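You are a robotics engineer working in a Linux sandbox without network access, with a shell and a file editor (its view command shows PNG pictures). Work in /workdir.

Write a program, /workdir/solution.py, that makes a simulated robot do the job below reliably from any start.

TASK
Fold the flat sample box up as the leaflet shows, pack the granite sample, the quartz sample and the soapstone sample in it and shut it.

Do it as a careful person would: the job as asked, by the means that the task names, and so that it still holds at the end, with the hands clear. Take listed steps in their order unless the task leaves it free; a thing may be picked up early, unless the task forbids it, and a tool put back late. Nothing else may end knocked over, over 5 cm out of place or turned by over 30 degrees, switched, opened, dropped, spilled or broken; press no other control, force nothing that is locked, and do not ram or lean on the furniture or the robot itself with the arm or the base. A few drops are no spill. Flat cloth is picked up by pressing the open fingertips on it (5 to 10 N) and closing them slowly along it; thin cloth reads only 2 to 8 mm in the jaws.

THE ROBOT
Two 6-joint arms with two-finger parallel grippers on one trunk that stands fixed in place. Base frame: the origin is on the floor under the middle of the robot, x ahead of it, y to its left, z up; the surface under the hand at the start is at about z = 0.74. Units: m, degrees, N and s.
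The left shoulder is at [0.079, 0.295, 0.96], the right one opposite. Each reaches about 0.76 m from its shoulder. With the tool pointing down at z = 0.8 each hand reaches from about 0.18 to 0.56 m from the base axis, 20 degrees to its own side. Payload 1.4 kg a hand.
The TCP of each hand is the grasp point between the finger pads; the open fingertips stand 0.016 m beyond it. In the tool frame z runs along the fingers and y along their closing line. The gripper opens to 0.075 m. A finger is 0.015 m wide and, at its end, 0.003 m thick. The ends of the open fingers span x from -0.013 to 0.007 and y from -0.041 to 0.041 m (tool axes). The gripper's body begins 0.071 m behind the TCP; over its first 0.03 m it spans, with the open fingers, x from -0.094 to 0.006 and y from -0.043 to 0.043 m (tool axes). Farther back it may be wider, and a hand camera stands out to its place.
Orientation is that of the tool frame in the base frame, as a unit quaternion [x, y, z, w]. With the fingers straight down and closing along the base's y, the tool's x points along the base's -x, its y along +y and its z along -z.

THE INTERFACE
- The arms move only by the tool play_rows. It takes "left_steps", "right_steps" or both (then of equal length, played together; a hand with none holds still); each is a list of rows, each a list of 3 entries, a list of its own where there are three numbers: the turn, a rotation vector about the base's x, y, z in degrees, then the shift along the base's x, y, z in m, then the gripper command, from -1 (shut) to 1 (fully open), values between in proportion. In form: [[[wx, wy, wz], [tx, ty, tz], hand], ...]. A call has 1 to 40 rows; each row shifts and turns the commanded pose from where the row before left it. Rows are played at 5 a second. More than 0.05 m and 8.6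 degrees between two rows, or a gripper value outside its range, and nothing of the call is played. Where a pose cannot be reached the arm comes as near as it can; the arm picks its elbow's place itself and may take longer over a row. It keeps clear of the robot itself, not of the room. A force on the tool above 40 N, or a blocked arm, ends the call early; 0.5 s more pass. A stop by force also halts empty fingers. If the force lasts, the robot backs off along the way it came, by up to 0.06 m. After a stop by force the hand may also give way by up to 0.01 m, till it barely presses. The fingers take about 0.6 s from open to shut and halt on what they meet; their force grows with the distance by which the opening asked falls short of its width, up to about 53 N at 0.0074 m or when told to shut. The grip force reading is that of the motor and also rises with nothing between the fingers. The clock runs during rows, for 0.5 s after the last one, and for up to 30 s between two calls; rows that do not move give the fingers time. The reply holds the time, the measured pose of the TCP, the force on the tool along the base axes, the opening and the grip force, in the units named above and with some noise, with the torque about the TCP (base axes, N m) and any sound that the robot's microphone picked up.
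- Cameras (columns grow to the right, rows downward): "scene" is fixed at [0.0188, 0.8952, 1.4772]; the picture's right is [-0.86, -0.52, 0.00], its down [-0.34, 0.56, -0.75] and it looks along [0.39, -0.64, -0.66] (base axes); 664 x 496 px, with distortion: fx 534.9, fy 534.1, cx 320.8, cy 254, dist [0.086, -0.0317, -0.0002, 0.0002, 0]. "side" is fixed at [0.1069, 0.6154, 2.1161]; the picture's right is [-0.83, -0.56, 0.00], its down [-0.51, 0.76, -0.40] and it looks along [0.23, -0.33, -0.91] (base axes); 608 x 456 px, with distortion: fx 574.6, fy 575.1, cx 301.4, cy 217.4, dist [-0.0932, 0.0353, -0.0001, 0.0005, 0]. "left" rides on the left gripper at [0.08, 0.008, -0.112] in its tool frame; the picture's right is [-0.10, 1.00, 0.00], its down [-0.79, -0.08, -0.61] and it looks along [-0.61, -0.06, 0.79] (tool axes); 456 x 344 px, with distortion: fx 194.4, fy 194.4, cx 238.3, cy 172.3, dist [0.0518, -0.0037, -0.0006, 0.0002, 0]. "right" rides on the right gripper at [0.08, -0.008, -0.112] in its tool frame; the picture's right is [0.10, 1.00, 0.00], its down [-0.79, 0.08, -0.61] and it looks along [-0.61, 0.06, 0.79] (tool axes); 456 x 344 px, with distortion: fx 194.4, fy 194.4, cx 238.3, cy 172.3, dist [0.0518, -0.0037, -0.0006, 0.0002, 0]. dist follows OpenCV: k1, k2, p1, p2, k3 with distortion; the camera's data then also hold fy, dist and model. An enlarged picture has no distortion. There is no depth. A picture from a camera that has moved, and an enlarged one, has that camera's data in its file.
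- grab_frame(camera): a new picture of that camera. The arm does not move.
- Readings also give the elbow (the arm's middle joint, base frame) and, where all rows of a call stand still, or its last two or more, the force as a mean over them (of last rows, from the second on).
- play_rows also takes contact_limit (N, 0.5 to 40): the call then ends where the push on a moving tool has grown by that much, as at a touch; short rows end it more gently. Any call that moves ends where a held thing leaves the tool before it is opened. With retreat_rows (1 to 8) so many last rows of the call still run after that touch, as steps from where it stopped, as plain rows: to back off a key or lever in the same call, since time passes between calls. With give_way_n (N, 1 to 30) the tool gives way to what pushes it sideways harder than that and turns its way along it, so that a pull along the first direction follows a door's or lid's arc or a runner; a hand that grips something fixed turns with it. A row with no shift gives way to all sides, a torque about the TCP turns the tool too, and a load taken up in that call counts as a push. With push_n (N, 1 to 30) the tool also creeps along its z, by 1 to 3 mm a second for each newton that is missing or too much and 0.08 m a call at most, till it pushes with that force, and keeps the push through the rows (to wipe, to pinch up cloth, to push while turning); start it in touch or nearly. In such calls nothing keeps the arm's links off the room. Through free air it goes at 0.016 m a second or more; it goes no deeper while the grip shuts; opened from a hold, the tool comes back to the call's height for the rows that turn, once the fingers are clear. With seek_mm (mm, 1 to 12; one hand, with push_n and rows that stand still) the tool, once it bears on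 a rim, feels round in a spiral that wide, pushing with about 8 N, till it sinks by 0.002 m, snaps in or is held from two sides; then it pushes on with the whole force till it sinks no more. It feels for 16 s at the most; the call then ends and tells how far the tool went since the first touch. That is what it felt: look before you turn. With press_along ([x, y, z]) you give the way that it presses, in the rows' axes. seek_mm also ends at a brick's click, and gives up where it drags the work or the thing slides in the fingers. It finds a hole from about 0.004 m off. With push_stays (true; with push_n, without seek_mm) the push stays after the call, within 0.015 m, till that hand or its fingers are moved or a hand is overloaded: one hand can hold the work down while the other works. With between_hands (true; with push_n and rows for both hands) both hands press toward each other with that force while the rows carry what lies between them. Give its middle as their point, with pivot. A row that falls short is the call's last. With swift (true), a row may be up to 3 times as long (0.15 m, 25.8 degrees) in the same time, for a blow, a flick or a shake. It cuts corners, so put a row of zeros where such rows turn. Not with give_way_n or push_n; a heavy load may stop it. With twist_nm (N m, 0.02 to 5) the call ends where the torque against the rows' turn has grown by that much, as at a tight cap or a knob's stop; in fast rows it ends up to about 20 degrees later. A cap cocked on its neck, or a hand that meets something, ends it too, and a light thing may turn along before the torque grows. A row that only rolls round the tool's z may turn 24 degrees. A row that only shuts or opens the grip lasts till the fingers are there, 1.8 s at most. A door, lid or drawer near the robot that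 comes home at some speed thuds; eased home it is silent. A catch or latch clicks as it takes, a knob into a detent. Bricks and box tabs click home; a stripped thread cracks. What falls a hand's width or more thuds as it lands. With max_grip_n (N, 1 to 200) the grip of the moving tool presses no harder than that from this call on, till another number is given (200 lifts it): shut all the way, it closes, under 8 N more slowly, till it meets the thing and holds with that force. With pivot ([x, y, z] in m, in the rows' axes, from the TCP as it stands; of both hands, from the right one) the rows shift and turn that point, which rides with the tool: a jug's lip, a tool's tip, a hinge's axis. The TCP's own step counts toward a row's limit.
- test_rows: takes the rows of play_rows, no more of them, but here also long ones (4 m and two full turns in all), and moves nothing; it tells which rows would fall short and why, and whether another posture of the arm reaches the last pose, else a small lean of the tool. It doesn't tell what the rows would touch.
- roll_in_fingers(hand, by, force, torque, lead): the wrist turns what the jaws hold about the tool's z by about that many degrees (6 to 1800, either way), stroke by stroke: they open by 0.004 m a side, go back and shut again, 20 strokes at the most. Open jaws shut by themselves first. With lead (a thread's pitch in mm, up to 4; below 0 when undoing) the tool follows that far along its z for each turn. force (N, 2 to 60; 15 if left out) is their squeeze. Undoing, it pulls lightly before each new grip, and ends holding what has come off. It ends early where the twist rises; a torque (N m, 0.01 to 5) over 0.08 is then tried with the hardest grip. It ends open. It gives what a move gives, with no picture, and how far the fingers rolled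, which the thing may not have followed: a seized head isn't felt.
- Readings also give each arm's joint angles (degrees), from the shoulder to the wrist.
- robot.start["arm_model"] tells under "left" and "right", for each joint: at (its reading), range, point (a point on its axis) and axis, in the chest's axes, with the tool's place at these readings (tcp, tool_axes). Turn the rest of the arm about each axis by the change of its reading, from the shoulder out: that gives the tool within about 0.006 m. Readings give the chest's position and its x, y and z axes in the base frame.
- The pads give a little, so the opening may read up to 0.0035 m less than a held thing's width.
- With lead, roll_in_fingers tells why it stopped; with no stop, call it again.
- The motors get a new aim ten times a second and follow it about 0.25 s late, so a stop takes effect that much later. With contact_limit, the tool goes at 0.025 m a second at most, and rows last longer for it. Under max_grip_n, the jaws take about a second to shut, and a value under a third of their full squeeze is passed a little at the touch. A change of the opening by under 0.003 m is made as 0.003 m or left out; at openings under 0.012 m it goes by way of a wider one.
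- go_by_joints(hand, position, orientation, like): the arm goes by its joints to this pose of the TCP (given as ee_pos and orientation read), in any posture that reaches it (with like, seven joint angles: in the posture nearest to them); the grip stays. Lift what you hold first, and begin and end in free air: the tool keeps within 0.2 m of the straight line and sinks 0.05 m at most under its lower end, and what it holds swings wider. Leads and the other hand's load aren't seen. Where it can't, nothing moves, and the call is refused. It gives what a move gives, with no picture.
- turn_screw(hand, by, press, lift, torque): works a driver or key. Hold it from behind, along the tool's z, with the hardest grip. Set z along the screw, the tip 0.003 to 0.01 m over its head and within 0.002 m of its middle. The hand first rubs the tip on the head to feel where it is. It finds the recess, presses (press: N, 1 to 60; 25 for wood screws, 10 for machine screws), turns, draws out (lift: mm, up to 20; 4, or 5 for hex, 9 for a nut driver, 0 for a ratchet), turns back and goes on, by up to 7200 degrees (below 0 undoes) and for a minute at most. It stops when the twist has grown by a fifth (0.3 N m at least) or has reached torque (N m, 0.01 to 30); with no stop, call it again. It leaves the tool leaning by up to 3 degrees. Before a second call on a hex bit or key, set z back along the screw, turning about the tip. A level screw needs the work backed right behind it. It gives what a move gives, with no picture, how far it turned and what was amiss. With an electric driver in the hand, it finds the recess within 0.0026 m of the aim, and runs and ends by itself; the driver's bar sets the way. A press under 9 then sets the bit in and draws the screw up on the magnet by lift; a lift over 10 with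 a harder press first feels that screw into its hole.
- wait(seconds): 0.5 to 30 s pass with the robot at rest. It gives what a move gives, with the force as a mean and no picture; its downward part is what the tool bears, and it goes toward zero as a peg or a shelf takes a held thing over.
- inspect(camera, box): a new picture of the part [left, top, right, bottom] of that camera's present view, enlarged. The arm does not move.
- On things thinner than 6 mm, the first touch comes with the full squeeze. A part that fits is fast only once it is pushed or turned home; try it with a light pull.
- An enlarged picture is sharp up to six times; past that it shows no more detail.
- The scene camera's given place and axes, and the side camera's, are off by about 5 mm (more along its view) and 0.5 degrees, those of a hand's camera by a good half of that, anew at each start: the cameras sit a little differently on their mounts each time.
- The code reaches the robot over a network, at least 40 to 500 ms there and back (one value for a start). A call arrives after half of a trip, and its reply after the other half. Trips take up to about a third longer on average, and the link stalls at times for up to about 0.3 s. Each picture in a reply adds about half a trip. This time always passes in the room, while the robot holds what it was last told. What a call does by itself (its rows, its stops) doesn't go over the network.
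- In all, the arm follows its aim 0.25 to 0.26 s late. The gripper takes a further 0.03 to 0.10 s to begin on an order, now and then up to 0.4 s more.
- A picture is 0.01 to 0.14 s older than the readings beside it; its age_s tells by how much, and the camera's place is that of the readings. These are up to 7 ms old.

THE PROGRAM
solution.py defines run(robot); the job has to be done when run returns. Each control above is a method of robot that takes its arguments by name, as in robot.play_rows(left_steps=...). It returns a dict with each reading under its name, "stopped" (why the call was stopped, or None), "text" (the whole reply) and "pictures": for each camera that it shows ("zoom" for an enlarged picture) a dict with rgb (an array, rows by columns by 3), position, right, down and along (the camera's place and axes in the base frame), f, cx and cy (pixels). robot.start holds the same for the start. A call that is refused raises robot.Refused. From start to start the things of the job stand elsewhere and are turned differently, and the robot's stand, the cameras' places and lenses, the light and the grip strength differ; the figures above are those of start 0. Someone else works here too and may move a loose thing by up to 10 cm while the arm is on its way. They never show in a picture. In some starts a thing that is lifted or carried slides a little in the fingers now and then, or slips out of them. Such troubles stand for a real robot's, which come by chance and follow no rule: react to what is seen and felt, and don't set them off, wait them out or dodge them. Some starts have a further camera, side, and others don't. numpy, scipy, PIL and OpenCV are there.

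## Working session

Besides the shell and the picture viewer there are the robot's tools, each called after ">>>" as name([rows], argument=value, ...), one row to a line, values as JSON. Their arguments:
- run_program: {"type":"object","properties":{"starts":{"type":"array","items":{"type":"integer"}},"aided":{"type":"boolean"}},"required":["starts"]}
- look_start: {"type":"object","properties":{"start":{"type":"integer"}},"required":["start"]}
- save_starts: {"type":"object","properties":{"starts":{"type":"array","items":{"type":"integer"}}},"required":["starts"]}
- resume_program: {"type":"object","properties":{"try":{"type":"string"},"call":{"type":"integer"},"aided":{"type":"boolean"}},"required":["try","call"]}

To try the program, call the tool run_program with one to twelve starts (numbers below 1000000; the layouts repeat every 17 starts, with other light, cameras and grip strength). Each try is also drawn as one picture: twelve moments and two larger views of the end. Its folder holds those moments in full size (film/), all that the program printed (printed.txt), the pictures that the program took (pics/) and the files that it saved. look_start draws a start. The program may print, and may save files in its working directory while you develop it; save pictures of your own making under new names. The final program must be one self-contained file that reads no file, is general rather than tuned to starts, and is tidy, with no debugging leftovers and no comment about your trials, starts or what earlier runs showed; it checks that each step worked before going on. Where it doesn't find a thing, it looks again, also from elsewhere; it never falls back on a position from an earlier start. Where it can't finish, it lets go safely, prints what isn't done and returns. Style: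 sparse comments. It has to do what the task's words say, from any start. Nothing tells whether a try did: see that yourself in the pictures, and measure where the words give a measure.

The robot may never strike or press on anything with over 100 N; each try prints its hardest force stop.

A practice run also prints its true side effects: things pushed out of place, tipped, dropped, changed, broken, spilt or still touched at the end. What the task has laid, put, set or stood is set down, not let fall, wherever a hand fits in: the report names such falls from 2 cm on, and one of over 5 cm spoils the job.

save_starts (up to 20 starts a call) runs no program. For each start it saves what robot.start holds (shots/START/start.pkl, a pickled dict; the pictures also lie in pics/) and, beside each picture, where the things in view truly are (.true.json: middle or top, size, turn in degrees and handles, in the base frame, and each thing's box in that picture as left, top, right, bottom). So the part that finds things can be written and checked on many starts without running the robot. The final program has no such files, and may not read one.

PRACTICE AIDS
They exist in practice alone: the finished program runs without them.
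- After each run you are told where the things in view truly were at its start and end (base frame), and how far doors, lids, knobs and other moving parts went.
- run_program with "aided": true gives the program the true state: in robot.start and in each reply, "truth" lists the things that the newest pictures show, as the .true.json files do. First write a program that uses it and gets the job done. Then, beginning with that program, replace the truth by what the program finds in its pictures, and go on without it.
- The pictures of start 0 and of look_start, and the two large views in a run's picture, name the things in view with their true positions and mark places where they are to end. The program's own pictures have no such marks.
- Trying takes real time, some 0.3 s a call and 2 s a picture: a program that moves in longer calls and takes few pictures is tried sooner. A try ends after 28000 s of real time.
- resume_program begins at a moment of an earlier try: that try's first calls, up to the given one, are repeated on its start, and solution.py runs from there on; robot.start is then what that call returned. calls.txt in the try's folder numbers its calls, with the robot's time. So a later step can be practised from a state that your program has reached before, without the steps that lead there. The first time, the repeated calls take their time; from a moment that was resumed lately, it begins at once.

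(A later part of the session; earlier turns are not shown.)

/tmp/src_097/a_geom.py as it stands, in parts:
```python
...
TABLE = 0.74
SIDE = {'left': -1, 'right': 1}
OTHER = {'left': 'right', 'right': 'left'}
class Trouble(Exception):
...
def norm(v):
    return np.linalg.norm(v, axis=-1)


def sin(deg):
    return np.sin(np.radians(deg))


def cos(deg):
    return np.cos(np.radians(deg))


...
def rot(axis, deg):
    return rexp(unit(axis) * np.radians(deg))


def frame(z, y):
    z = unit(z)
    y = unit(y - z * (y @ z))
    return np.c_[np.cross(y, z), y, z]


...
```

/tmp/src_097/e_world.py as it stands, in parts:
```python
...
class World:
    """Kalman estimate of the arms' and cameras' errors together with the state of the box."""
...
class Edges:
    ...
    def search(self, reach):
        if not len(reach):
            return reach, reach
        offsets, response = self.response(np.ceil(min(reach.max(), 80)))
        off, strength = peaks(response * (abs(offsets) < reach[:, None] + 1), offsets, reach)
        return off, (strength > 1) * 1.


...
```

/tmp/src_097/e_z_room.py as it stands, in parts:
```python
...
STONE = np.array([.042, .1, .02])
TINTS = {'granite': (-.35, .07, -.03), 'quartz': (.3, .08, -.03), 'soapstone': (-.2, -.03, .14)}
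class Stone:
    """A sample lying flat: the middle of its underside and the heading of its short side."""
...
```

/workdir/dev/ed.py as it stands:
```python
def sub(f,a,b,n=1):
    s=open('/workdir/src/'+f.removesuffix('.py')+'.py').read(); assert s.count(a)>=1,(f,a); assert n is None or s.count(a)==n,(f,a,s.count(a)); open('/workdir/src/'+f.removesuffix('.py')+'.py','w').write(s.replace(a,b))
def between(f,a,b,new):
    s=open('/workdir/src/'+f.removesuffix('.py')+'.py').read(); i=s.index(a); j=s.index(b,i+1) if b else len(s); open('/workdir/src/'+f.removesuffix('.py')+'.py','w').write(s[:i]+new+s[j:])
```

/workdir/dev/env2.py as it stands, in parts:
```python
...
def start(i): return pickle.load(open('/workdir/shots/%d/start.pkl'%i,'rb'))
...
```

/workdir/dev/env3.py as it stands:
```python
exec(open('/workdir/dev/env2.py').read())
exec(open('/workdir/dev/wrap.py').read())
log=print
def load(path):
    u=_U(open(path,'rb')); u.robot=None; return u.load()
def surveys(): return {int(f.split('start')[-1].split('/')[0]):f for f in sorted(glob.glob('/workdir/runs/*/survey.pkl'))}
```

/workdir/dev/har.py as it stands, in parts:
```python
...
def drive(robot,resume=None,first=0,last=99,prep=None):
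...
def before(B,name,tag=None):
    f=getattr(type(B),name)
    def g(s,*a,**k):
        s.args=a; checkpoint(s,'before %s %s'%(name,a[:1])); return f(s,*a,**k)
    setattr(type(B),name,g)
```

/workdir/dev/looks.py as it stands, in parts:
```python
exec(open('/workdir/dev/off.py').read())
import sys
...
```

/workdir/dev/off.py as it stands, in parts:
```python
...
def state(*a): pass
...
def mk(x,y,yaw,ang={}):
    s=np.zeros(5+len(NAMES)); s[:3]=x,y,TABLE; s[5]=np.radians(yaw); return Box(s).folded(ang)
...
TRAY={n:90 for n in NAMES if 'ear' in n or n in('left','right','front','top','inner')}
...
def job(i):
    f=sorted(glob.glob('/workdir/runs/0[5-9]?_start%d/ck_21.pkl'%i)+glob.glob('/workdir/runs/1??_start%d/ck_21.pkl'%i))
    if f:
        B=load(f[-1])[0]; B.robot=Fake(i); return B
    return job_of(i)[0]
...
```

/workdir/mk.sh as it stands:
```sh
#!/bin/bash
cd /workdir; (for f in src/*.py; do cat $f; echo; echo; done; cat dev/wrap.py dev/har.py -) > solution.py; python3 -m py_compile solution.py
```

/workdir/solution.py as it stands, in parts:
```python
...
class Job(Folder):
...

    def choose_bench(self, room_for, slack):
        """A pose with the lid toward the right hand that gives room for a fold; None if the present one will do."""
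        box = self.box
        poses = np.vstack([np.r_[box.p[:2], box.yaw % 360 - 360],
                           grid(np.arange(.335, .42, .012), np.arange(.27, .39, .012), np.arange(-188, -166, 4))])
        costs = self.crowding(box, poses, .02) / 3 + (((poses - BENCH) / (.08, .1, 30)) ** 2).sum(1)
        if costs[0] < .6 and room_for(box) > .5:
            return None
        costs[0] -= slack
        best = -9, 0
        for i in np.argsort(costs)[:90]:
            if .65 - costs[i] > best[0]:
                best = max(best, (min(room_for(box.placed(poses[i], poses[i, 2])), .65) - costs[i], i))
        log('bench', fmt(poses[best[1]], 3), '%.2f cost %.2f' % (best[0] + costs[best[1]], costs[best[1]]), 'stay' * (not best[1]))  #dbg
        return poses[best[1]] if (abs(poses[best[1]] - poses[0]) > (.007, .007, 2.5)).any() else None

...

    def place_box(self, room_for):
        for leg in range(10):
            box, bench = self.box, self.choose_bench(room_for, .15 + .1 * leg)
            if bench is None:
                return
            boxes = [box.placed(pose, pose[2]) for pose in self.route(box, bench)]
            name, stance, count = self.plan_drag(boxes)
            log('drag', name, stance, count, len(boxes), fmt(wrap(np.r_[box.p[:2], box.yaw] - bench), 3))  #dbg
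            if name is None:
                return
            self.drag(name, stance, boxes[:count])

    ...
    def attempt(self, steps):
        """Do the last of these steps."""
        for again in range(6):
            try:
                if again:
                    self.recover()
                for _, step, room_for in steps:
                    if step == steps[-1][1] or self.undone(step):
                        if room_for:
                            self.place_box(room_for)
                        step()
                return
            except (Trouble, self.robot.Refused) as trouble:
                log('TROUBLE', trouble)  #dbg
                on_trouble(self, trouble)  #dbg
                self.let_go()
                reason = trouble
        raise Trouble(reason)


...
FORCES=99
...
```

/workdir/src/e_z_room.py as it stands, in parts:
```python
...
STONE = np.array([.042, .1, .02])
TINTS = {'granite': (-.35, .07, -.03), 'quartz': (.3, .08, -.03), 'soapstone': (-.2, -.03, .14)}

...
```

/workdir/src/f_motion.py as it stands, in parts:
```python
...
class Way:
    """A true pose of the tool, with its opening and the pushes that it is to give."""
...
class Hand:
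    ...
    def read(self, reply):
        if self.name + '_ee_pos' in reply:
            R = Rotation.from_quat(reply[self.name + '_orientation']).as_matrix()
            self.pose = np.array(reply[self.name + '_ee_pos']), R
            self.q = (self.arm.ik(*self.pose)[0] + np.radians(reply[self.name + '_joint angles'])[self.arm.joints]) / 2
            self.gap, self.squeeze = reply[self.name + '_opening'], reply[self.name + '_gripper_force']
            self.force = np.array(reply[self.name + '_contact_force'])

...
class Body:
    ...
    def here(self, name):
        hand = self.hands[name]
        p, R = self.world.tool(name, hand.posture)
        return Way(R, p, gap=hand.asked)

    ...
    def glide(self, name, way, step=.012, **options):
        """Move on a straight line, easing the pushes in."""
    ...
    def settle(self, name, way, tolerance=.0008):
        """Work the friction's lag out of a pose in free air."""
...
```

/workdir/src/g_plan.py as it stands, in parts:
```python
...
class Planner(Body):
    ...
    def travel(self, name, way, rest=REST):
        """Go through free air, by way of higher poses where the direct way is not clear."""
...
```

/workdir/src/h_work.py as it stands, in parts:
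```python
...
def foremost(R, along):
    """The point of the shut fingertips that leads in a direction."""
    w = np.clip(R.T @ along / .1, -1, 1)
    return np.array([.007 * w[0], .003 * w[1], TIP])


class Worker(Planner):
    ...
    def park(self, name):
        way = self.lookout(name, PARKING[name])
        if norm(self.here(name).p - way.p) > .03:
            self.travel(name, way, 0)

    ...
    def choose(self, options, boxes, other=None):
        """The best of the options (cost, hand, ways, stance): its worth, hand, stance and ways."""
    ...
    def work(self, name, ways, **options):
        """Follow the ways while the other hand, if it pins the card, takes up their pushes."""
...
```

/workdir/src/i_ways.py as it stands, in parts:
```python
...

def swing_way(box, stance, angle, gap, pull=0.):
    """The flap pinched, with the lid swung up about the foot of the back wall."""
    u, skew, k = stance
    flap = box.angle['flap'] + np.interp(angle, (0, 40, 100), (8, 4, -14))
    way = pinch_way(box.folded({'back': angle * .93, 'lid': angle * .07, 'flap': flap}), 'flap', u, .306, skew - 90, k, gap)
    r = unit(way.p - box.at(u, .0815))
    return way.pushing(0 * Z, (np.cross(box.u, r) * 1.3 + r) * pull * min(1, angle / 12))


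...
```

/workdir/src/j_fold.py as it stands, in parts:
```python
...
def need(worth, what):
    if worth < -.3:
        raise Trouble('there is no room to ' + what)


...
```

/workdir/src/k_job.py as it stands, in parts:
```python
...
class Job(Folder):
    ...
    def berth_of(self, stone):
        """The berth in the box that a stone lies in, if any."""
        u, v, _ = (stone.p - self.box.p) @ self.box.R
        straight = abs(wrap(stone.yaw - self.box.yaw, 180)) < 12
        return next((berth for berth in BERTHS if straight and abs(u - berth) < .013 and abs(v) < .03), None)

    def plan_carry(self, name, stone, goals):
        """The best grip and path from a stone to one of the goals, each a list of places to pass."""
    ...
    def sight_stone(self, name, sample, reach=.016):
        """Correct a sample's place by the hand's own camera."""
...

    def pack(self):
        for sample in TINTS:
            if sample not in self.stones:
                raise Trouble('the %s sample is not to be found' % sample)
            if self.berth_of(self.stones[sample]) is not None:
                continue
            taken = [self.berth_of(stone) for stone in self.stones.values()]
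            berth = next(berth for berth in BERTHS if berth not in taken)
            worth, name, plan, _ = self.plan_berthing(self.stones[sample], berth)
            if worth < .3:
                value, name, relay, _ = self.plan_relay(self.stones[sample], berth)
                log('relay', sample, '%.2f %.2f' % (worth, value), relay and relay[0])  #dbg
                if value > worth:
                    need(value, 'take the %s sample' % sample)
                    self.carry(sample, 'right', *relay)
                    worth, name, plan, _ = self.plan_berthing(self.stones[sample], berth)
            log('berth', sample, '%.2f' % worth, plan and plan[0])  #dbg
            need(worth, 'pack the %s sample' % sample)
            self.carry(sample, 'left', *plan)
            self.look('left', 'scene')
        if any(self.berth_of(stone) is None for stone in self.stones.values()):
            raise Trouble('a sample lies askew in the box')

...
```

```bash
cd /workdir; python3 - <<'E'
exec(open('/workdir/dev/ed.py').read())
sub('i_ways','''def swing_way(''','''def draw_way(stone, stance, up=0., press=0., pull=0.):
    """The open fingertips on top of a stone, slanting away from the way that they draw it."""
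    heading, lean = stance
    d = np.array([cos(heading), sin(heading), 0])
    R = frame(-d * sin(lean) - Z * cos(lean), np.cross(Z, d))
    at = foremost(R, -Z)
    return Way(R, stone.p + Z * (STONE[2] + up), at=at, gap=.05, pushes=[(at, d * pull - Z * press)])


def swing_way(''')
sub('k_job','''    def pack(self):
        for sample in TINTS:
            if sample not in self.stones:
                raise Trouble('the %s sample is not to be found' % sample)
            if self.berth_of(self.stones[sample]) is not None:
                continue
''','''    def in_reach(self, stone, least=.3):
        return any(self.plan_carry(name, stone, [[Stone(stone.p + Z * .03, stone.yaw)]])[0] > least for name in SIDE)

    def draw_near(self, sample):
        """Slide a stone that no hand can grip toward the robot, by the fingertips on its top."""
        stone, options = self.stones[sample], []
        for heading in stone.yaw + np.array([0, 180]):
            goals = (Stone(stone.p + rot(Z, heading) @ X * far, stone.yaw) for far in np.arange(.04, .15, .02))
            goal = next((goal for goal in goals if self.in_reach(goal, .65)), None)
            if goal and all(norm(other.p - goal.p) > .06 for other in self.stones.values() if other is not stone):
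                options += [(lean / 200, name, [draw_way(s, (heading, lean), up) for s in (stone, goal) for up in (.01, .05)],
                             ((heading, lean), goal.p - stone.p)) for name in SIDE for lean in (16, 24, 32, 38, 44)]
        worth, name, plan, _ = self.choose(options, [self.box])
        log('draw', sample, name, plan, '%.2f' % worth)  #dbg
        need(worth, 'reach the %s sample' % sample)
        stance, shift = plan
        self.park(OTHER[name])
        self.travel(name, draw_way(stone, stance, .06))
        stone = self.sight_stone(name, sample)
        self.settle(name, draw_way(stone, stance, .015), .002)
        self.work(name, [draw_way(stone, stance, 0, press) for press in (0, 4, 8, 8)], pace=.01)
        state(self, name, '  on it')  #dbg
        path = [Stone(stone.p + shift * t, stone.yaw) for t in np.linspace(0, 1, 16)]
        self.work(name, [draw_way(s, stance, 0, 8, 5) for s in path] + [draw_way(path[-1], stance, 0, 4)], pace=.008)
        state(self, name, '  drawn')  #dbg
        self.glide(name, draw_way(path[-1], stance, .06))
        self.stones[sample] = path[-1]
        self.sight_stone(name, sample, .03)

    def pack(self):
        for sample in TINTS:
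            if sample not in self.stones:
                raise Trouble('the %s sample is not to be found' % sample)
        loose = [sample for sample in TINTS if self.berth_of(self.stones[sample]) is None]
        for sample in sorted(loose, key=lambda sample: not self.in_reach(self.stones[sample])):
            if not self.in_reach(self.stones[sample]):
                self.draw_near(sample)
''')
E
cat > /tmp/t7.py <<'E'
exec(open('/workdir/dev/off.py').read())
import time
def log(*a): print(*a)
for i in (8,15):
    B=job(i); B.world.x[World.BOX:]=mk(.383,.318,-178,TRAY).state
    B.stones={'soapstone':B.stones['soapstone']}; t=time.time()
    print(draw_way(B.stones['soapstone'],(190,40)).R[:,0])
    try: B.draw_near('soapstone')
    except Exception as e: print(repr(e),time.time()-t)
E
python3 /tmp/t7.py
```

```text
[0.7544 0.133  0.6428]
draw soapstone left ((np.float64(193.03571428571428), 44), array([-0.0779, -0.018 ,  0.    ])) -1.29
Trouble('there is no room to reach the soapstone sample') 0.556429386138916
[0.7544 0.133  0.6428]
draw soapstone left ((np.float64(190.96153846153845), 24), array([-0.0393, -0.0076,  0.    ])) -1.21
Trouble('there is no room to reach the soapstone sample') 0.5289089679718018
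```

```bash
cd /workdir; python3 - <<'E'
exec(open('/workdir/dev/ed.py').read())
sub('i_ways',"R = frame(-d * sin(lean) - Z * cos(lean), np.cross(Z, d))","R = frame(-d * sin(lean) - Z * cos(lean), np.cross(d, Z))")
E
python3 /tmp/t7.py
```

```text
[-0.7544 -0.133  -0.6428]
draw soapstone right ((np.float64(193.03571428571428), 38), array([-0.0779, -0.018 ,  0.    ])) 0.81
AttributeError("'Fake' object has no attribute 'play_rows'") 0.529726505279541
[-0.7544 -0.133  -0.6428]
draw soapstone right ((np.float64(190.96153846153845), 32), array([-0.0393, -0.0076,  0.    ])) 0.84
AttributeError("'Fake' object has no attribute 'play_rows'") 0.542823314666748
```

```bash
cd /workdir; cat >> dev/har.py <<'E'
def pick(robot,*cands):
    import re
    def t(c): return float(re.search(r'== checkpoint .* call %d t ([\d.]+)'%c[1],open(glob.glob('/workdir/runs/%s*/log.txt'%c[0])[0]).read())[1])
    c=min(cands,key=lambda c:abs(t(c)-robot.start['clock'])); log('resumed',c,t(c),robot.start['clock']); return c
E
grep -h "== checkpoint 3" runs/097_start{8,15}/log.txt
./mk.sh <<'E'
STRICT=True; FILM={'on it','drawn'}
def run(robot):
    def prep(B): before(B,'draw_near')
    drive(robot,pick(robot,('097_start8',284),('097_start15',300)),4,4,prep)
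E
```

```text
== checkpoint 3 fold the front wall (899s) call 284 t 657.8 | front=89 top=94 inner=85 left=90 lfe=90 lbe=87 right=92 rfe=90 rbe=85
== checkpoint 3 fold the front wall (768s) call 300 t 540.0 | front=89 top=94 inner=85 left=90 lfe=90 lbe=85 right=90 rfe=90 rbe=81
```

>>> resume_program(try="097_start8", call=284, aided=true)

```text
start 8: the program ran to its end; ended at 818 s after 67 calls; force stops 1, the hardest at 40 N; side effects: none; picture: runs/103_start8/film.png
truly, at the start (base frame, m): flat sample box middle [0.424, 0.183, 0.741], turned -85.0 degrees; granite sample middle [0.473, -0.099, 0.764], turned 10.0 degrees; flat sample box inside top [0.426, 0.183, 0.743], turned -85.0 degrees; quartz sample middle [0.55, -0.088, 0.764], turned 5.0 degrees; soapstone sample middle [0.627, -0.077, 0.764], turned 9.0 degrees; flat sample box front wall middle [0.321, 0.173, 0.741], turned to -0.0 degrees (shut 90.0, open 0.0); flat sample box left side middle [0.413, 0.3, 0.741], turned to 0.0 degrees (shut 90.0, open 0.0); flat sample box wall top middle [0.297, 0.171, 0.741], turned to -0.0 degrees (shut 90.0, open 0.0); flat sample box left front ear middle [0.309, 0.29, 0.741], turned to -0.0 degrees (shut 90.0, open 0.0); flat sample box inner wall middle [0.272, 0.169, 0.741], turned to -0.0 degrees (shut 90.0, open 0.0); flat sample box right front ear middle [0.33, 0.055, 0.741], turned to -0.0 degrees (shut 90.0, open 0.0); flat sample box back wall middle [0.527, 0.192, 0.741], turned to -0.0 degrees (shut 90.0, open 0.0); flat sample box left back ear middle [0.516, 0.309, 0.741], turned to 0.0 degrees (shut 90.0, open 0.0); flat sample box right side middle [0.435, 0.065, 0.741], turned to 0.0 degrees (shut 90.0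, open 0.0); stone sample board middle [0.55, -0.088, 0.747], turned 8.0 degrees; flat sample box right back ear middle [0.537, 0.075, 0.741], turned to 0.0 degrees (shut 90.0, open 0.0)
truly, at the end (base frame, m): flat sample box middle [0.392, 0.305, 0.741], turned 177.0 degrees; granite sample middle [0.333, 0.31, 0.753], turned -3.0 degrees; flat sample box inside top [0.392, 0.303, 0.743], turned 177.0 degrees; quartz sample middle [0.44, 0.291, 0.753], turned -3.0 degrees; soapstone sample middle [0.623, -0.078, 0.764], turned 9.0 degrees; stone sample board middle [0.55, -0.088, 0.747], turned 8.0 degrees; flat sample box left lid wing middle [0.492, 0.096, 0.742], turned to 0.0 degrees (shut 90.0, open 0.0); flat sample box lid flap middle [0.379, 0.01, 0.742], turned to 0.0 degrees (shut 90.0, open 0.0); scrap tray middle [0.65, -0.295, 0.753], turned -90.0 degrees; flat sample box lid middle [0.384, 0.104, 0.742], turned to -0.0 degrees (shut 90.0, open 0.0); flat sample box right front ear middle [0.326, 0.386, 0.763], turned to 89.5 degrees (shut 90.0, open 0.0); flat sample box left back ear middle [0.461, 0.222, 0.763], turned to 87.1 degrees (shut 90.0, open 0.0); flat sample box back wall middle [0.388, 0.202, 0.741], turned to 0.0 degrees (shut 90.0, open 0.0); flat sample box wall top middle [0.396, 0.383, 0.784], turned to 93.8 degrees (shut 90.0, open 0.0); flat sample box right side middle [0.296, 0.309, 0.763], turned to 89.5 degrees (shut 90.0, open 0.0); flat sample box right lid wing middle [0.275, 0.106, 0.742], turned to 0.0 degrees (shut 90.0, open 0.0)
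truly, parts that move: flat sample box front wall turns from 90 (shut) to 0 (open) degrees: -0 at the start, -7 to 90.9 on the way, 89.3 at the end; flat sample box left side turns from 90 (shut) to 0 (open) degrees: 0 at the start, 0 to 142.7 on the way, 89.7 at the end; flat sample box wall top turns from 90 (shut) to 0 (open) degrees: -0 at the start, -0 to 93.9 on the way, 93.8 at the end; flat sample box left front ear turns from 90 (shut) to 0 (open) degrees: -0 at the start, -18.3 to 159.7 on the way, 89.5 at the end; flat sample box inner wall turns from 90 (shut) to 0 (open) degrees: -0 at the start, -0 to 110.2 on the way, 85.2 at the end; flat sample box right front ear turns from 90 (shut) to 0 (open) degrees: -0 at the start, -21 to 164.5 on the way, 89.5 at the end; flat sample box back wall turns from 90 (shut) to 0 (open) degrees: -0 at the start, -0.5 to 0.1 on the way, 0 at the end; flat sample box left back ear turns from 90 (shut) to 0 (open) degrees: 0 at the start, -18.2 to 152.4 on the way, 87.1 at the end
STRICT
```

```bash
cd /workdir; ./lg 103 220
```

```text
#### 103_start8
resumed ('097_start8', 284) 657.8 659.0
berth granite 0.38 (1, -28)
  stone granite 0.73 err [0 -4] 0 true [-100 402 24] 0
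  support 6.7 #291 tip [-103 411 17] gap 66.0 sq 0 F [3 -5 4] 
  down #297 tip [60 14 12] gap 41.8 sq 51 F [2 0 9] 
  stone granite 0.75 err [-3 2] 0 true [58 -0 13] 0
relay quartz -1.50 0.80 (1, 10)
   relax #305 right [0.5 2.9 -5.5 3.1 -0.1 -0.0]
  stone quartz 0.65 err [-1 3] -0 true [-179 387 24] 0
  support 7.0 #311 tip [-176 377 15] gap 66.0 sq 1 F [2 1 5] 
  down #317 tip [2 233 13] gap 41.8 sq 51 F [-2 -1 7] 
  stone quartz 0.80 err [-0 7] -1 true [0 246 13] 0
berth quartz 0.92 (1, 0)
   relax #322 right [0.3 -2.4 3.2 -1.5 1.5 -0.2]
  stone quartz 0.80 err [1 5] -0 true [0 246 13] 0
  support 0.0 #329 tip [4 241 4] gap 65.8 sq 0 F [-2 1 0] 
  down #335 tip [-51 9 4] gap 41.8 sq 51 F [-0 1 4] 
  stone quartz 0.80 err [-3 4] -0 true [-52 14 13] 0
== checkpoint before draw_near ('soapstone',) call 341 t 786.8 | front=89 top=94 inner=85 left=90 lfe=90 lbe=87 right=90 rfe=90 rbe=85
draw soapstone right (((193.03571428571428), 32), array([-0.0779, -0.018 ,  0.    ])) 0.84
  stone soapstone 0.71 err [9 15] -3 true [-256 372 24] 0
  on it #350 tip [-272 351 41] gap 49.5 sq 0 F [-3 -3 11] 
   #351 play_rows STOP stopped in row 16 (right hand): the force on the tool passed its limit at 40 N; the commanded pose is now the measured on {}
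    F #351 work draw_near ask [-0 -0 4] read [-2 -1 1] off [13 2 -14] q [26 55 71 22 98 10] r lag 0mm 0deg q[0 0 0 0 0 0]
TROUBLE the right hand met too much resistance
   at #351 front=89 top=94 inner=85 left=90 lfe=90 lbe=87 right=90 rfe=90 rbe=85
end front=89 top=94 inner=85 left=90 lfe=90 lbe=87 right=90 rfe=90 rbe=85
```

```bash
cd /workdir; python3 - <<'E'
exec(open('/workdir/dev/ed.py').read())
between('i_ways','def draw_way(','def swing_way(','''def draw_way(stone, stance, behind, up, press=0., pull=0.):
    """The open fingertips slanting over a stone, at a place measured from the middle of its top."""
    heading, lean = stance
    d = np.array([cos(heading), sin(heading), 0])
    R = frame(-d * sin(lean) - Z * cos(lean), np.cross(d, Z))
    at = foremost(R, -Z)
    return Way(R, stone.p + Z * (STONE[2] + up) - d * behind, at=at, gap=.06, pushes=[(at, d * pull - Z * press)])


''')
between('k_job','    def draw_near(','    def pack(','''    def plan_draw(self, stone):
        options = []
        for heading in stone.yaw + np.array([0, 180]):
            goals = (Stone(stone.p + rot(Z, heading) @ X * far, stone.yaw) for far in np.arange(.05, .15, .015))
            goal = next((goal for goal in goals if self.in_reach(goal, .65)), None)
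            if goal and all(norm(other.p - goal.p) > .06 for other in self.stones.values() if other is not stone):
                for name, lean in itertools.product(SIDE, (20, 26, 32, 38, 44)):
                    ways = [draw_way(s, (heading, lean), .03, up) for s in (stone, goal) for up in (0, .03)]
                    options.append((lean / 150, name, ways, ((heading, lean), goal.p - stone.p)))
        return self.choose(options, [self.box])

    def draw_near(self, sample):
        """Hook the fingers behind a stone that no hand can grip, and slide it toward the robot."""
        worth, name, plan, _ = self.plan_draw(self.stones[sample])
        log('draw', sample, name, plan, '%.2f' % worth)  #dbg
        need(worth, 'reach the %s sample' % sample)
        stance, shift = plan
        self.park(OTHER[name])
        self.travel(name, draw_way(self.stones[sample], stance, 0, .06))
        stone = self.sight_stone(name, sample)
        self.settle(name, draw_way(stone, stance, 0, .018), .002)
        self.work(name, [draw_way(stone, stance, 0, up) for up in (.01, .004, -.002)] + [draw_way(stone, stance, 0, -.006, 2)] * 2,
                  pace=.006)
        stone.p[2] += (self.here(name).p - draw_way(stone, stance, 0, 0).p)[2]
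        state(self, name, '  on it %.1f' % ((stone.p[2] - TABLE) * 1000))  #dbg
        self.glide(name, draw_way(stone, stance, 0, .045))
        stone = self.sight_stone(name, sample)
        self.settle(name, draw_way(stone, stance, .03, .012), .002)
        self.work(name, [draw_way(stone, stance, .03, up, press) for up, press in ((0, 0), (-.012, 0), (-.012, 3))], pace=.006)
        state(self, name, '  hooked')  #dbg
        path = [Stone(stone.p + shift * t, stone.yaw) for t in np.linspace(0, 1, 16)]
        self.work(name, [draw_way(s, stance, .03, -.012, 3, 4) for s in path] + [draw_way(path[-1], stance, .033, -.012)], pace=.008)
        state(self, name, '  drawn')  #dbg
        self.glide(name, draw_way(path[-1], stance, .033, .03))
        self.glide(name, draw_way(path[-1], stance, 0, .06))
        self.stones[sample] = path[-1]
        self.sight_stone(name, sample, .03)

''')
E
python3 /tmp/t7.py
./mk.sh <<'E'
STRICT=True; FILM={'hooked','drawn'}
def run(robot):
    def prep(B): pass
    drive(robot,pick(robot,('103_start8',341),('097_start15',300)),4,4,prep)
E
```

```text
Traceback (most recent call last):
  File "/tmp/t7.py", line 7, in <module>
    print(draw_way(B.stones['soapstone'],(190,40)).R[:,0])
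          ~~~~~~~~^^^^^^^^^^^^^^^^^^^^^^^^^^^^^^^^
TypeError: draw_way() missing 2 required positional arguments: 'behind' and 'up'
```

>>> resume_program(try="103_start8", call=341, aided=true)

```text
start 8: the program ran to its end; ended at 855 s after 28 calls; force stops 0; side effects: sample quartz is still touched; picture: runs/104_start8/film.png
truly, at the start (base frame, m): flat sample box middle [0.424, 0.183, 0.741], turned -85.0 degrees; granite sample middle [0.473, -0.099, 0.764], turned 10.0 degrees; flat sample box inside top [0.426, 0.183, 0.743], turned -85.0 degrees; quartz sample middle [0.55, -0.088, 0.764], turned 5.0 degrees; soapstone sample middle [0.627, -0.077, 0.764], turned 9.0 degrees; flat sample box front wall middle [0.321, 0.173, 0.741], turned to -0.0 degrees (shut 90.0, open 0.0); flat sample box left side middle [0.413, 0.3, 0.741], turned to 0.0 degrees (shut 90.0, open 0.0); flat sample box wall top middle [0.297, 0.171, 0.741], turned to -0.0 degrees (shut 90.0, open 0.0); flat sample box left front ear middle [0.309, 0.29, 0.741], turned to -0.0 degrees (shut 90.0, open 0.0); flat sample box inner wall middle [0.272, 0.169, 0.741], turned to -0.0 degrees (shut 90.0, open 0.0); flat sample box right front ear middle [0.33, 0.055, 0.741], turned to -0.0 degrees (shut 90.0, open 0.0); flat sample box back wall middle [0.527, 0.192, 0.741], turned to -0.0 degrees (shut 90.0, open 0.0); flat sample box left back ear middle [0.516, 0.309, 0.741], turned to 0.0 degrees (shut 90.0, open 0.0); flat sample box right side middle [0.435, 0.065, 0.741], turned to 0.0 degrees (shut 90.0, open 0.0); stone sample board middle [0.55, -0.088, 0.747], turned 8.0 degrees; flat sample box right back ear middle [0.537, 0.075, 0.741],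 turned to 0.0 degrees (shut 90.0, open 0.0)
truly, at the end (base frame, m): flat sample box middle [0.391, 0.303, 0.741], turned 176.0 degrees; granite sample middle [0.332, 0.31, 0.753], turned -4.0 degrees; flat sample box inside top [0.391, 0.301, 0.743], turned 176.0 degrees; quartz sample middle [0.52, -0.095, 0.764], turned 12.0 degrees; soapstone sample middle [0.563, -0.093, 0.764], turned 12.0 degrees; stone sample board middle [0.549, -0.088, 0.747], turned 8.0 degrees; flat sample box left lid wing middle [0.486, 0.092, 0.742], turned to 0.1 degrees (shut 90.0, open 0.0); scrap tray middle [0.65, -0.295, 0.753], turned -90.0 degrees; flat sample box lid flap middle [0.372, 0.009, 0.742], turned to 0.1 degrees (shut 90.0, open 0.0); flat sample box lid middle [0.378, 0.102, 0.742], turned to -0.0 degrees (shut 90.0, open 0.0); flat sample box right front ear middle [0.326, 0.386, 0.763], turned to 89.5 degrees (shut 90.0, open 0.0); flat sample box left back ear middle [0.458, 0.219, 0.763], turned to 87.1 degrees (shut 90.0, open 0.0); flat sample box wall top middle [0.396, 0.381, 0.784], turned to 93.8 degrees (shut 90.0, open 0.0); flat sample box right side middle [0.294, 0.309, 0.763], turned to 89.5 degrees (shut 90.0, open 0.0); flat sample box back wall middle [0.384, 0.2, 0.742], turned to 0.0 degrees (shut 90.0, open 0.0); flat sample box front wall middle [0.396, 0.385, 0.763], turned to 89.3 degrees (shut 90.0, open 0.0)
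truly, parts that move: flat sample box front wall turns from 90 (shut) to 0 (open) degrees: -0 at the start, -0 to 89.4 on the way, 89.3 at the end; flat sample box left side turns from 90 (shut) to 0 (open) degrees: 0 at the start, 0 to 89.7 on the way, 89.7 at the end; flat sample box wall top turns from 90 (shut) to 0 (open) degrees: -0 at the start, -0 to 93.9 on the way, 93.8 at the end; flat sample box left front ear turns from 90 (shut) to 0 (open) degrees: -0 at the start, -0 to -0 on the way, -0 at the end; flat sample box inner wall turns from 90 (shut) to 0 (open) degrees: -0 at the start, -0 to 85.2 on the way, 85.2 at the end; flat sample box right front ear turns from 90 (shut) to 0 (open) degrees: -0 at the start, -0 to 89.5 on the way, 89.5 at the end; flat sample box back wall turns from 90 (shut) to 0 (open) degrees: -0 at the start, -0 to -0 on the way, 0 at the end; flat sample box left back ear turns from 90 (shut) to 0 (open) degrees: 0 at the start, 0 to 87.1 on the way, 87.1 at the end
STRICT
```

```bash
cd /workdir; ./lg 104 220
```

```text
#### 104_start8
resumed ('103_start8', 341) 786.8 789.0
draw soapstone right (((193.03571428571428), 38), array([-0.0779, -0.018 ,  0.    ])) 0.75
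  stone soapstone 0.70 err [3 9] -1 true [-256 372 24] 0
  on it 13.4 #349 tip [-265 360 38] gap 59.6 sq 0 F [3 1 6] 
  stone soapstone 0.72 err [1 8] -1 true [-256 372 24] 0
  hooked #357 tip [-290 353 30] gap 59.6 sq 0 F [8 4 4] 
  drawn #359 tip [-222 375 34] gap 59.6 sq 0 F [-1 -1 1] 
  stone soapstone 0.44 err [2 7] -1 true [-193 391 24] 0
relay soapstone -1.84 0.25 (1, 20)
  stone soapstone 0.44 err [11 3] -2 true [-193 391 24] 0
  support 29.1 #369 tip [-203 378 39] gap 66.0 sq 1 F [-1 3 9] 
TROUBLE the fingers do not get down beside the soapstone sample
   at #369 front=89 top=94 inner=85 left=90 lfe=90 lbe=87 right=90 rfe=90 rbe=85
end front=89 top=94 inner=85 left=90 lfe=90 lbe=87 right=90 rfe=90 rbe=85
```

```bash
cd /workdir; sed -n '280,345p' runs/104_start8/calls.txt | awk '{printf "%s %s %s; ",$1,$2,$4}'; echo; echo; sed -n '280,345p' runs/103_start8/calls.txt | awk '{printf "%s %s %s; ",$1,$2,$4}'; ls runs/104_start8/film runs/104_start8/pics | tr '\n' ' '
```

```text
280 653.3 play_rows; 281 655.7 play_rows; 282 657.8 play_rows; 283 658.3 grab_frame; 284 659.0 inspect; 285 667.2 play_rows; 286 667.7 grab_frame; 287 669.5 play_rows; 288 670.7 play_rows; 289 671.8 play_rows; 290 673.1 play_rows; 291 675.8 play_rows; 292 677.3 play_rows; 293 679.4 play_rows; 294 681.4 play_rows; 295 689.4 play_rows; 296 692.1 play_rows; 297 693.4 play_rows; 298 696.2 play_rows; 299 697.4 play_rows; 300 699.5 play_rows; 301 700.0 grab_frame; 302 700.7 grab_frame; 303 701.4 inspect; 304 708.0 play_rows; 305 715.2 play_rows; 306 715.7 grab_frame; 307 717.8 play_rows; 308 718.9 play_rows; 309 720.2 play_rows; 310 721.4 play_rows; 311 723.6 play_rows; 312 725.4 play_rows; 313 727.2 play_rows; 314 730.1 play_rows; 315 735.5 play_rows; 316 738.6 play_rows; 317 740.2 play_rows; 318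 742.0 play_rows; 319 743.4 play_rows; 320 745.5 play_rows; 321 746.0 grab_frame; 322 752.1 play_rows; 323 759.6 play_rows; 324 760.1 grab_frame; 325 761.9 play_rows; 326 763.1 play_rows; 327 764.2 play_rows; 328 765.5 play_rows; 329 767.7 play_rows; 330 769.1 play_rows; 331 770.7 play_rows; 332 772.7 play_rows; 333 777.3 play_rows; 334 780.0 play_rows; 335 781.6 play_rows; 336 783.7 play_rows; 337 785.1 play_rows; 338 787.1 play_rows; 339 787.6 grab_frame; 340 788.3 grab_frame; 341 789.0 inspect; 342 798.3 play_rows; 343 804.2 play_rows; 344 804.7 grab_frame; 345 806.5 play_rows; 

280 653.3 play_rows; 281 655.7 play_rows; 282 657.8 play_rows; 283 658.3 grab_frame; 284 659.0 inspect; 285 667.2 play_rows; 286 667.7 grab_frame; 287 669.5 play_rows; 288 670.7 play_rows; 289 671.8 play_rows; 290 673.1 play_rows; 291 675.8 play_rows; 292 677.3 play_rows; 293 679.4 play_rows; 294 681.4 play_rows; 295 689.4 play_rows; 296 692.1 play_rows; 297 693.4 play_rows; 298 696.2 play_rows; 299 697.4 play_rows; 300 699.5 play_rows; 301 700.0 grab_frame; 302 700.7 grab_frame; 303 701.4 inspect; 304 708.0 play_rows; 305 715.2 play_rows; 306 715.7 grab_frame; 307 717.8 play_rows; 308 718.9 play_rows; 309 720.2 play_rows; 310 721.4 play_rows; 311 723.6 play_rows; 312 725.4 play_rows; 313 727.2 play_rows; 314 729.3 play_rows; 315 734.7 play_rows; 316 737.8 play_rows; 317 739.4 play_rows; 318 741.0 play_rows; 319 742.4 play_rows; 320 744.5 play_rows; 321 745.0 grab_frame; 322 751.1 play_rows; 323 758.5 play_rows; 324 759.0 grab_frame; 325 760.9 play_rows; 326 762.1 play_rows; 327 763.2 play_rows; 328 764.5 play_rows; 329 766.8 play_rows; 330 768.3 play_rows; 331 770.2 play_rows; 332 772.2 play_rows; 333 776.8 play_rows; 334 779.5 play_rows; 335 781.0 play_rows; 336 783.4 play_rows; 337 784.8 play_rows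; 338 786.8 play_rows; 339 787.3 grab_frame; 340 788.0 grab_frame; 341 788.7 inspect; 342 798.0 play_rows; 343 803.7 play_rows; 344 804.2 grab_frame; 345 806.5 play_rows; runs/104_start8/film: 00_658s.png 01_693s.png 02_693s.png 03_730s.png 04_730s.png 05_769s.png 06_769s.png 07_810s.png 08_810s.png 09_855s.png 10_855s.png 11_855s.png  runs/104_start8/pics: 390_zoom.json 390_zoom.png 393_right.json 393_right.png 401_right.json 401_right.png 407_zoom.json 407_zoom.png 409_zoom.json 409_zoom.png 412_right.json 412_right.png 414_right.json 414_right.png 
```

View /workdir/runs/104_start8/film.png

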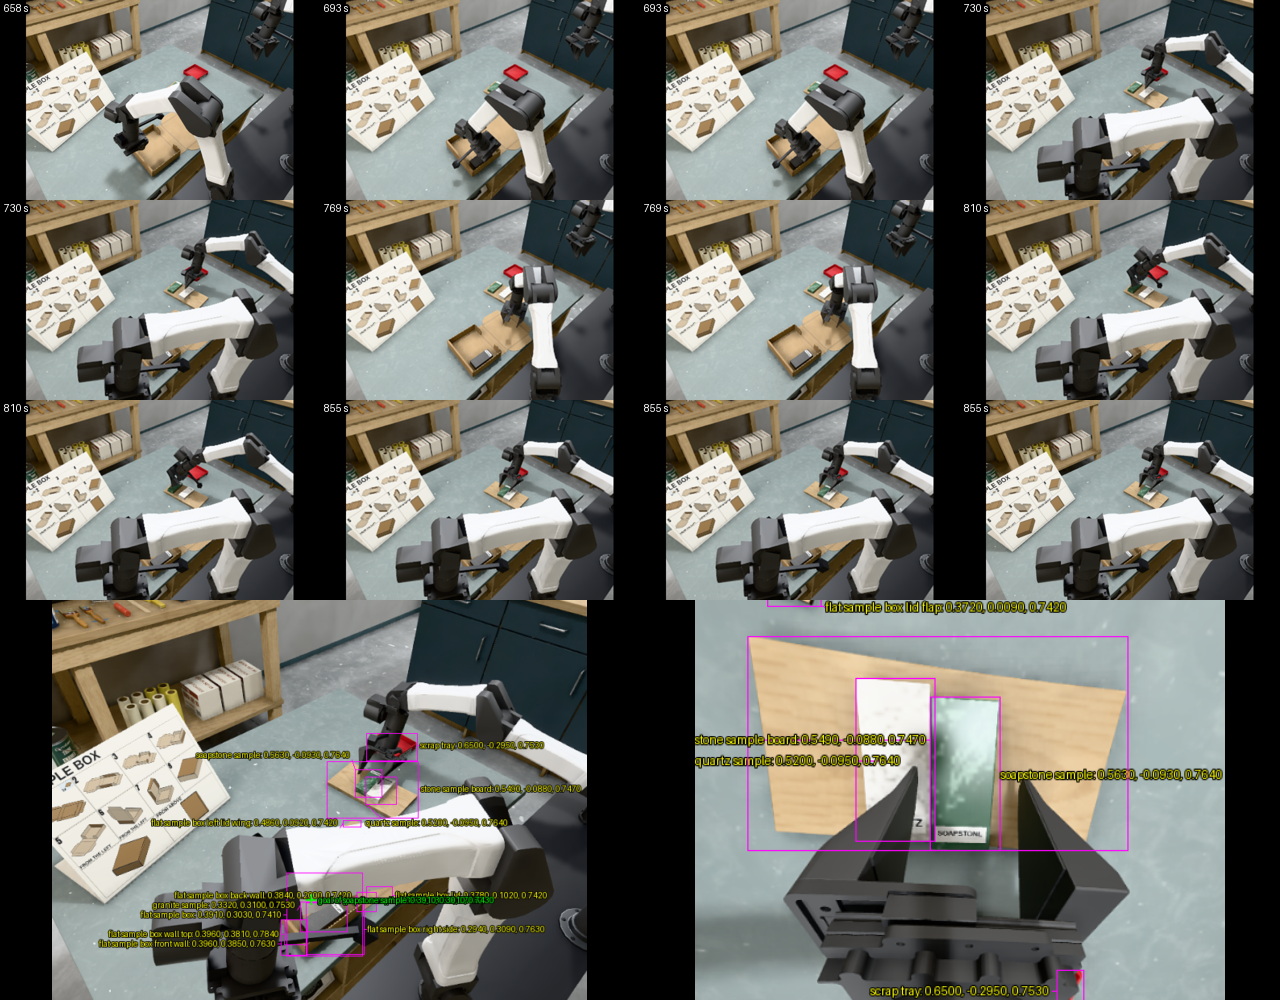

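```bash
cd /workdir; ./mk.sh <<'E'
def run(robot):
    drive(robot,pick(robot,('097_start8',284),('097_start15',300)),4,4)
E
```

```text
(no output)
```

>>> resume_program(try="097_start8", call=284, aided=true)

```text
start 8: the program ran to its end; ended at 917 s after 113 calls; force stops 0; side effects: none; picture: runs/105_start8/film.png
truly, at the start (base frame, m): flat sample box middle [0.424, 0.183, 0.741], turned -85.0 degrees; granite sample middle [0.473, -0.099, 0.764], turned 10.0 degrees; flat sample box inside top [0.426, 0.183, 0.743], turned -85.0 degrees; quartz sample middle [0.55, -0.088, 0.764], turned 5.0 degrees; soapstone sample middle [0.627, -0.077, 0.764], turned 9.0 degrees; flat sample box front wall middle [0.321, 0.173, 0.741], turned to -0.0 degrees (shut 90.0, open 0.0); flat sample box left side middle [0.413, 0.3, 0.741], turned to 0.0 degrees (shut 90.0, open 0.0); flat sample box wall top middle [0.297, 0.171, 0.741], turned to -0.0 degrees (shut 90.0, open 0.0); flat sample box left front ear middle [0.309, 0.29, 0.741], turned to -0.0 degrees (shut 90.0, open 0.0); flat sample box inner wall middle [0.272, 0.169, 0.741], turned to -0.0 degrees (shut 90.0, open 0.0); flat sample box right front ear middle [0.33, 0.055, 0.741], turned to -0.0 degrees (shut 90.0, open 0.0); flat sample box back wall middle [0.527, 0.192, 0.741], turned to -0.0 degrees (shut 90.0, open 0.0); flat sample box left back ear middle [0.516, 0.309, 0.741], turned to 0.0 degrees (shut 90.0, open 0.0); flat sample box right side middle [0.435, 0.065, 0.741], turned to 0.0 degrees (shut 90.0, open 0.0); stone sample board middle [0.55, -0.088, 0.747], turned 8.0 degrees; flat sample box right back ear middle [0.537, 0.075, 0.741], turned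 to 0.0 degrees (shut 90.0, open 0.0)
truly, at the end (base frame, m): flat sample box middle [0.393, 0.305, 0.741], turned 178.0 degrees; granite sample middle [0.335, 0.312, 0.753], turned -2.0 degrees; flat sample box inside top [0.393, 0.303, 0.743], turned 178.0 degrees; quartz sample middle [0.442, 0.292, 0.753], turned -3.0 degrees; soapstone sample middle [0.389, 0.296, 0.753], turned -2.0 degrees; flat sample box wall top middle [0.396, 0.384, 0.784], turned to 93.8 degrees (shut 90.0, open 0.0); flat sample box inner wall middle [0.396, 0.38, 0.763], turned to 85.2 degrees (shut 90.0, open 0.0); flat sample box front wall middle [0.397, 0.387, 0.763], turned to 89.3 degrees (shut 90.0, open 0.0); flat sample box right side middle [0.296, 0.309, 0.763], turned to 89.5 degrees (shut 90.0, open 0.0); flat sample box right back ear middle [0.317, 0.228, 0.763], turned to 84.9 degrees (shut 90.0, open 0.0); flat sample box left side middle [0.49, 0.301, 0.763], turned to 89.7 degrees (shut 90.0, open 0.0); flat sample box left back ear middle [0.462, 0.223, 0.763], turned to 87.1 degrees (shut 90.0, open 0.0); flat sample box right front ear middle [0.327, 0.386, 0.763], turned to 89.5 degrees (shut 90.0, open 0.0); flat sample box back wall middle [0.389, 0.202, 0.741], turned to 0.0 degrees (shut 90.0, open 0.0); flat sample box lid middle [0.384, 0.104, 0.742], turned to -0.0 degrees (shut 90.0, open 0.0); flat sample box right lid wing middle [0.276, 0.106, 0.742], turned to 0.0 degrees (shut 90.0, open 0.0)
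truly, parts that move: flat sample box front wall turns from 90 (shut) to 0 (open) degrees: -0 at the start, -0 to 89.4 on the way, 89.3 at the end; flat sample box left side turns from 90 (shut) to 0 (open) degrees: 0 at the start, 0 to 89.7 on the way, 89.7 at the end; flat sample box wall top turns from 90 (shut) to 0 (open) degrees: -0 at the start, -0 to 93.9 on the way, 93.8 at the end; flat sample box left front ear turns from 90 (shut) to 0 (open) degrees: -0 at the start, -0 to -0 on the way, -0 at the end; flat sample box inner wall turns from 90 (shut) to 0 (open) degrees: -0 at the start, -0 to 85.2 on the way, 85.2 at the end; flat sample box right front ear turns from 90 (shut) to 0 (open) degrees: -0 at the start, -0 to 89.5 on the way, 89.5 at the end; flat sample box back wall turns from 90 (shut) to 0 (open) degrees: -0 at the start, -0 to -0 on the way, 0 at the end; flat sample box left back ear turns from 90 (shut) to 0 (open) degrees: 0 at the start, 0 to 87.1 on the way, 87.1 at the end
DONE
```

```bash
cd /workdir; ./lg 105 220
```

```text
#### 105_start8
resumed ('097_start8', 284) 657.8 659.0
berth granite 0.38 (1, -28)
  stone granite 0.75 err [-0 -6] 0 true [-100 402 24] 0
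  support 6.3 #291 tip [-104 414 17] gap 66.0 sq 0 F [-2 0 3] 
  down #297 tip [57 13 10] gap 41.8 sq 50 F [0 -0 7] 
  stone granite 0.75 err [-3 5] 1 true [57 -2 13] 0
relay quartz -1.50 0.80 (1, 10)
   relax #305 right [0.5 2.9 -5.6 3.3 -0.1 0.0]
  stone quartz 0.66 err [-1 5] -0 true [-178 388 24] 0
   settle #307 carry [4.2 -0.2 5.1]
  support 6.7 #311 tip [-176 374 15] gap 66.0 sq 0 F [-3 -1 6] 
  down #317 tip [5 235 6] gap 41.8 sq 51 F [-2 -0 5] 
  stone quartz 0.80 err [0 7] -1 true [0 249 13] 0
berth quartz 0.92 (1, 0)
   relax #322 right [0.3 -2.1 3.1 -1.3 1.7 -0.1]
  stone quartz 0.78 err [0 6] 0 true [0 249 13] 0
  support 0.0 #329 tip [6 245 5] gap 65.8 sq 0 F [-3 3 1] 
  down #335 tip [-51 7 4] gap 41.8 sq 51 F [-1 1 4] 
  stone quartz 0.78 err [-2 4] -0 true [-52 13 13] 0
draw soapstone right (((193.03571428571428), 38), array([-0.0779, -0.018 ,  0.    ])) 0.75
   relax #343 right [0.4 0.2 1.1 -3.1 1.1 -0.2]
  stone soapstone 0.71 err [7 12] -1 true [-255 373 24] 0
   settle #345 draw_near [5.2 0.3 4.3]
  on it 14.4 #349 tip [-269 358 39] gap 59.4 sq 0 F [-1 -0 5] 
  stone soapstone 0.72 err [1 10] -0 true [-255 373 24] 0
   settle #352 draw_near [3.2 -0.1 6.2]
  hooked #356 tip [-290 352 30] gap 59.4 sq 0 F [-2 -1 4] 
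  drawn #357 tip [-215 374 30] gap 59.4 sq 0 F [1 0 -0] 
  stone soapstone 0.71 err [-2 7] 0 true [-184 393 24] 0
relay soapstone -2.10 0.55 (1, 10)
   relax #361 right [-0.5 -1.2 4.4 -2.0 -1.4 -0.6]
  stone soapstone 0.74 err [8 6] -0 true [-184 393 24] 0
   settle #363 carry [-9.5 1.3 -13.4]
  support 7.0 #367 tip [-190 376 15] gap 65.6 sq 0 F [8 4 4] 
  down #373 tip [6 232 7] gap 41.8 sq 51 F [0 2 6] 
  stone soapstone 0.66 err [1 8] 0 true [2 247 13] 0
berth soapstone 0.93 (1, 0)
   relax #378 right [-1.1 0.5 -3.4 3.3 -1.4 -2.1]
  stone soapstone 0.79 err [-0 6] -1 true [2 247 13] 0
  support 0.0 #385 tip [5 242 5] gap 65.8 sq 0 F [2 -2 2] 
  down #391 tip [2 7 5] gap 41.8 sq 50 F [-0 1 5] 
  stone soapstone 0.79 err [-3 4] -1 true [0 12 13] 0
== checkpoint 4 pack the samples (196s) call 397 t 914.8 | front=89 top=94 inner=85 left=90 lfe=90 lbe=87 right=90 rfe=90 rbe=85
end front=89 top=94 inner=85 left=90 lfe=90 lbe=87 right=90 rfe=90 rbe=85
```

```bash
cd /workdir; python3 - <<'E'
exec(open('/workdir/dev/ed.py').read())
sub('k_job','def choose_bench(self, room_for, slack):','def choose_bench(self, room_for, slack, elsewhere):')
sub('k_job',"""        if costs[0] < .6 and room_for(box) > .5:""","""        costs += 2 * elsewhere * (abs(poses - poses[0]) < (.015, .025, 6)).all(1)
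        if costs[0] < .6 and room_for(box) > .5:""")
sub('k_job',"def place_box(self, room_for):","def place_box(self, room_for, elsewhere=False):")
sub('k_job',"self.choose_bench(room_for, .15 + .1 * leg)","self.choose_bench(room_for, .15 + .1 * leg, elsewhere and not leg)")
sub('k_job',"""                            self.place_box(room_for)
""","""                            self.place_box(room_for, again == 3)
""")
E
cat > build.py <<'E'
import glob,re,sys
parts=[]
for f in sorted(glob.glob('/workdir/src/*.py')):
    lines=[l for l in open(f).read().split('\n') if not l.rstrip().endswith('#dbg')]
    parts.append('\n'.join(lines).strip('\n'))
open(sys.argv[1] if len(sys.argv)>1 else '/workdir/solution.py','w').write('\n\n\n'.join(parts)+'\n')
E
python3 build.py /tmp/final.py; python3 -m py_compile /tmp/final.py; python3 -m pyflakes /tmp/final.py 2>&1 | head; wc /tmp/final.py; awk 'length>132' /tmp/final.py | wc -l
python3 -c "
import random; random.seed(5); print([17*random.randrange(2,3000)+l for l in (4,8,12,15,6,1,2,3,5,7,9,0)])"
rm -rf /tmp/src_106; cp -r src /tmp/src_106
./mk.sh <<'E'
SAVE=True; FORCES=36
def run(robot): drive(robot)
E
```

```text
python3.13: No module named pyflakes
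  2248  13945 110091 /tmp/final.py
3
[43405, 17824, 25002, 48125, 45430, 36942, 2042, 32456, 17379, 45227, 3647, 10948]
```

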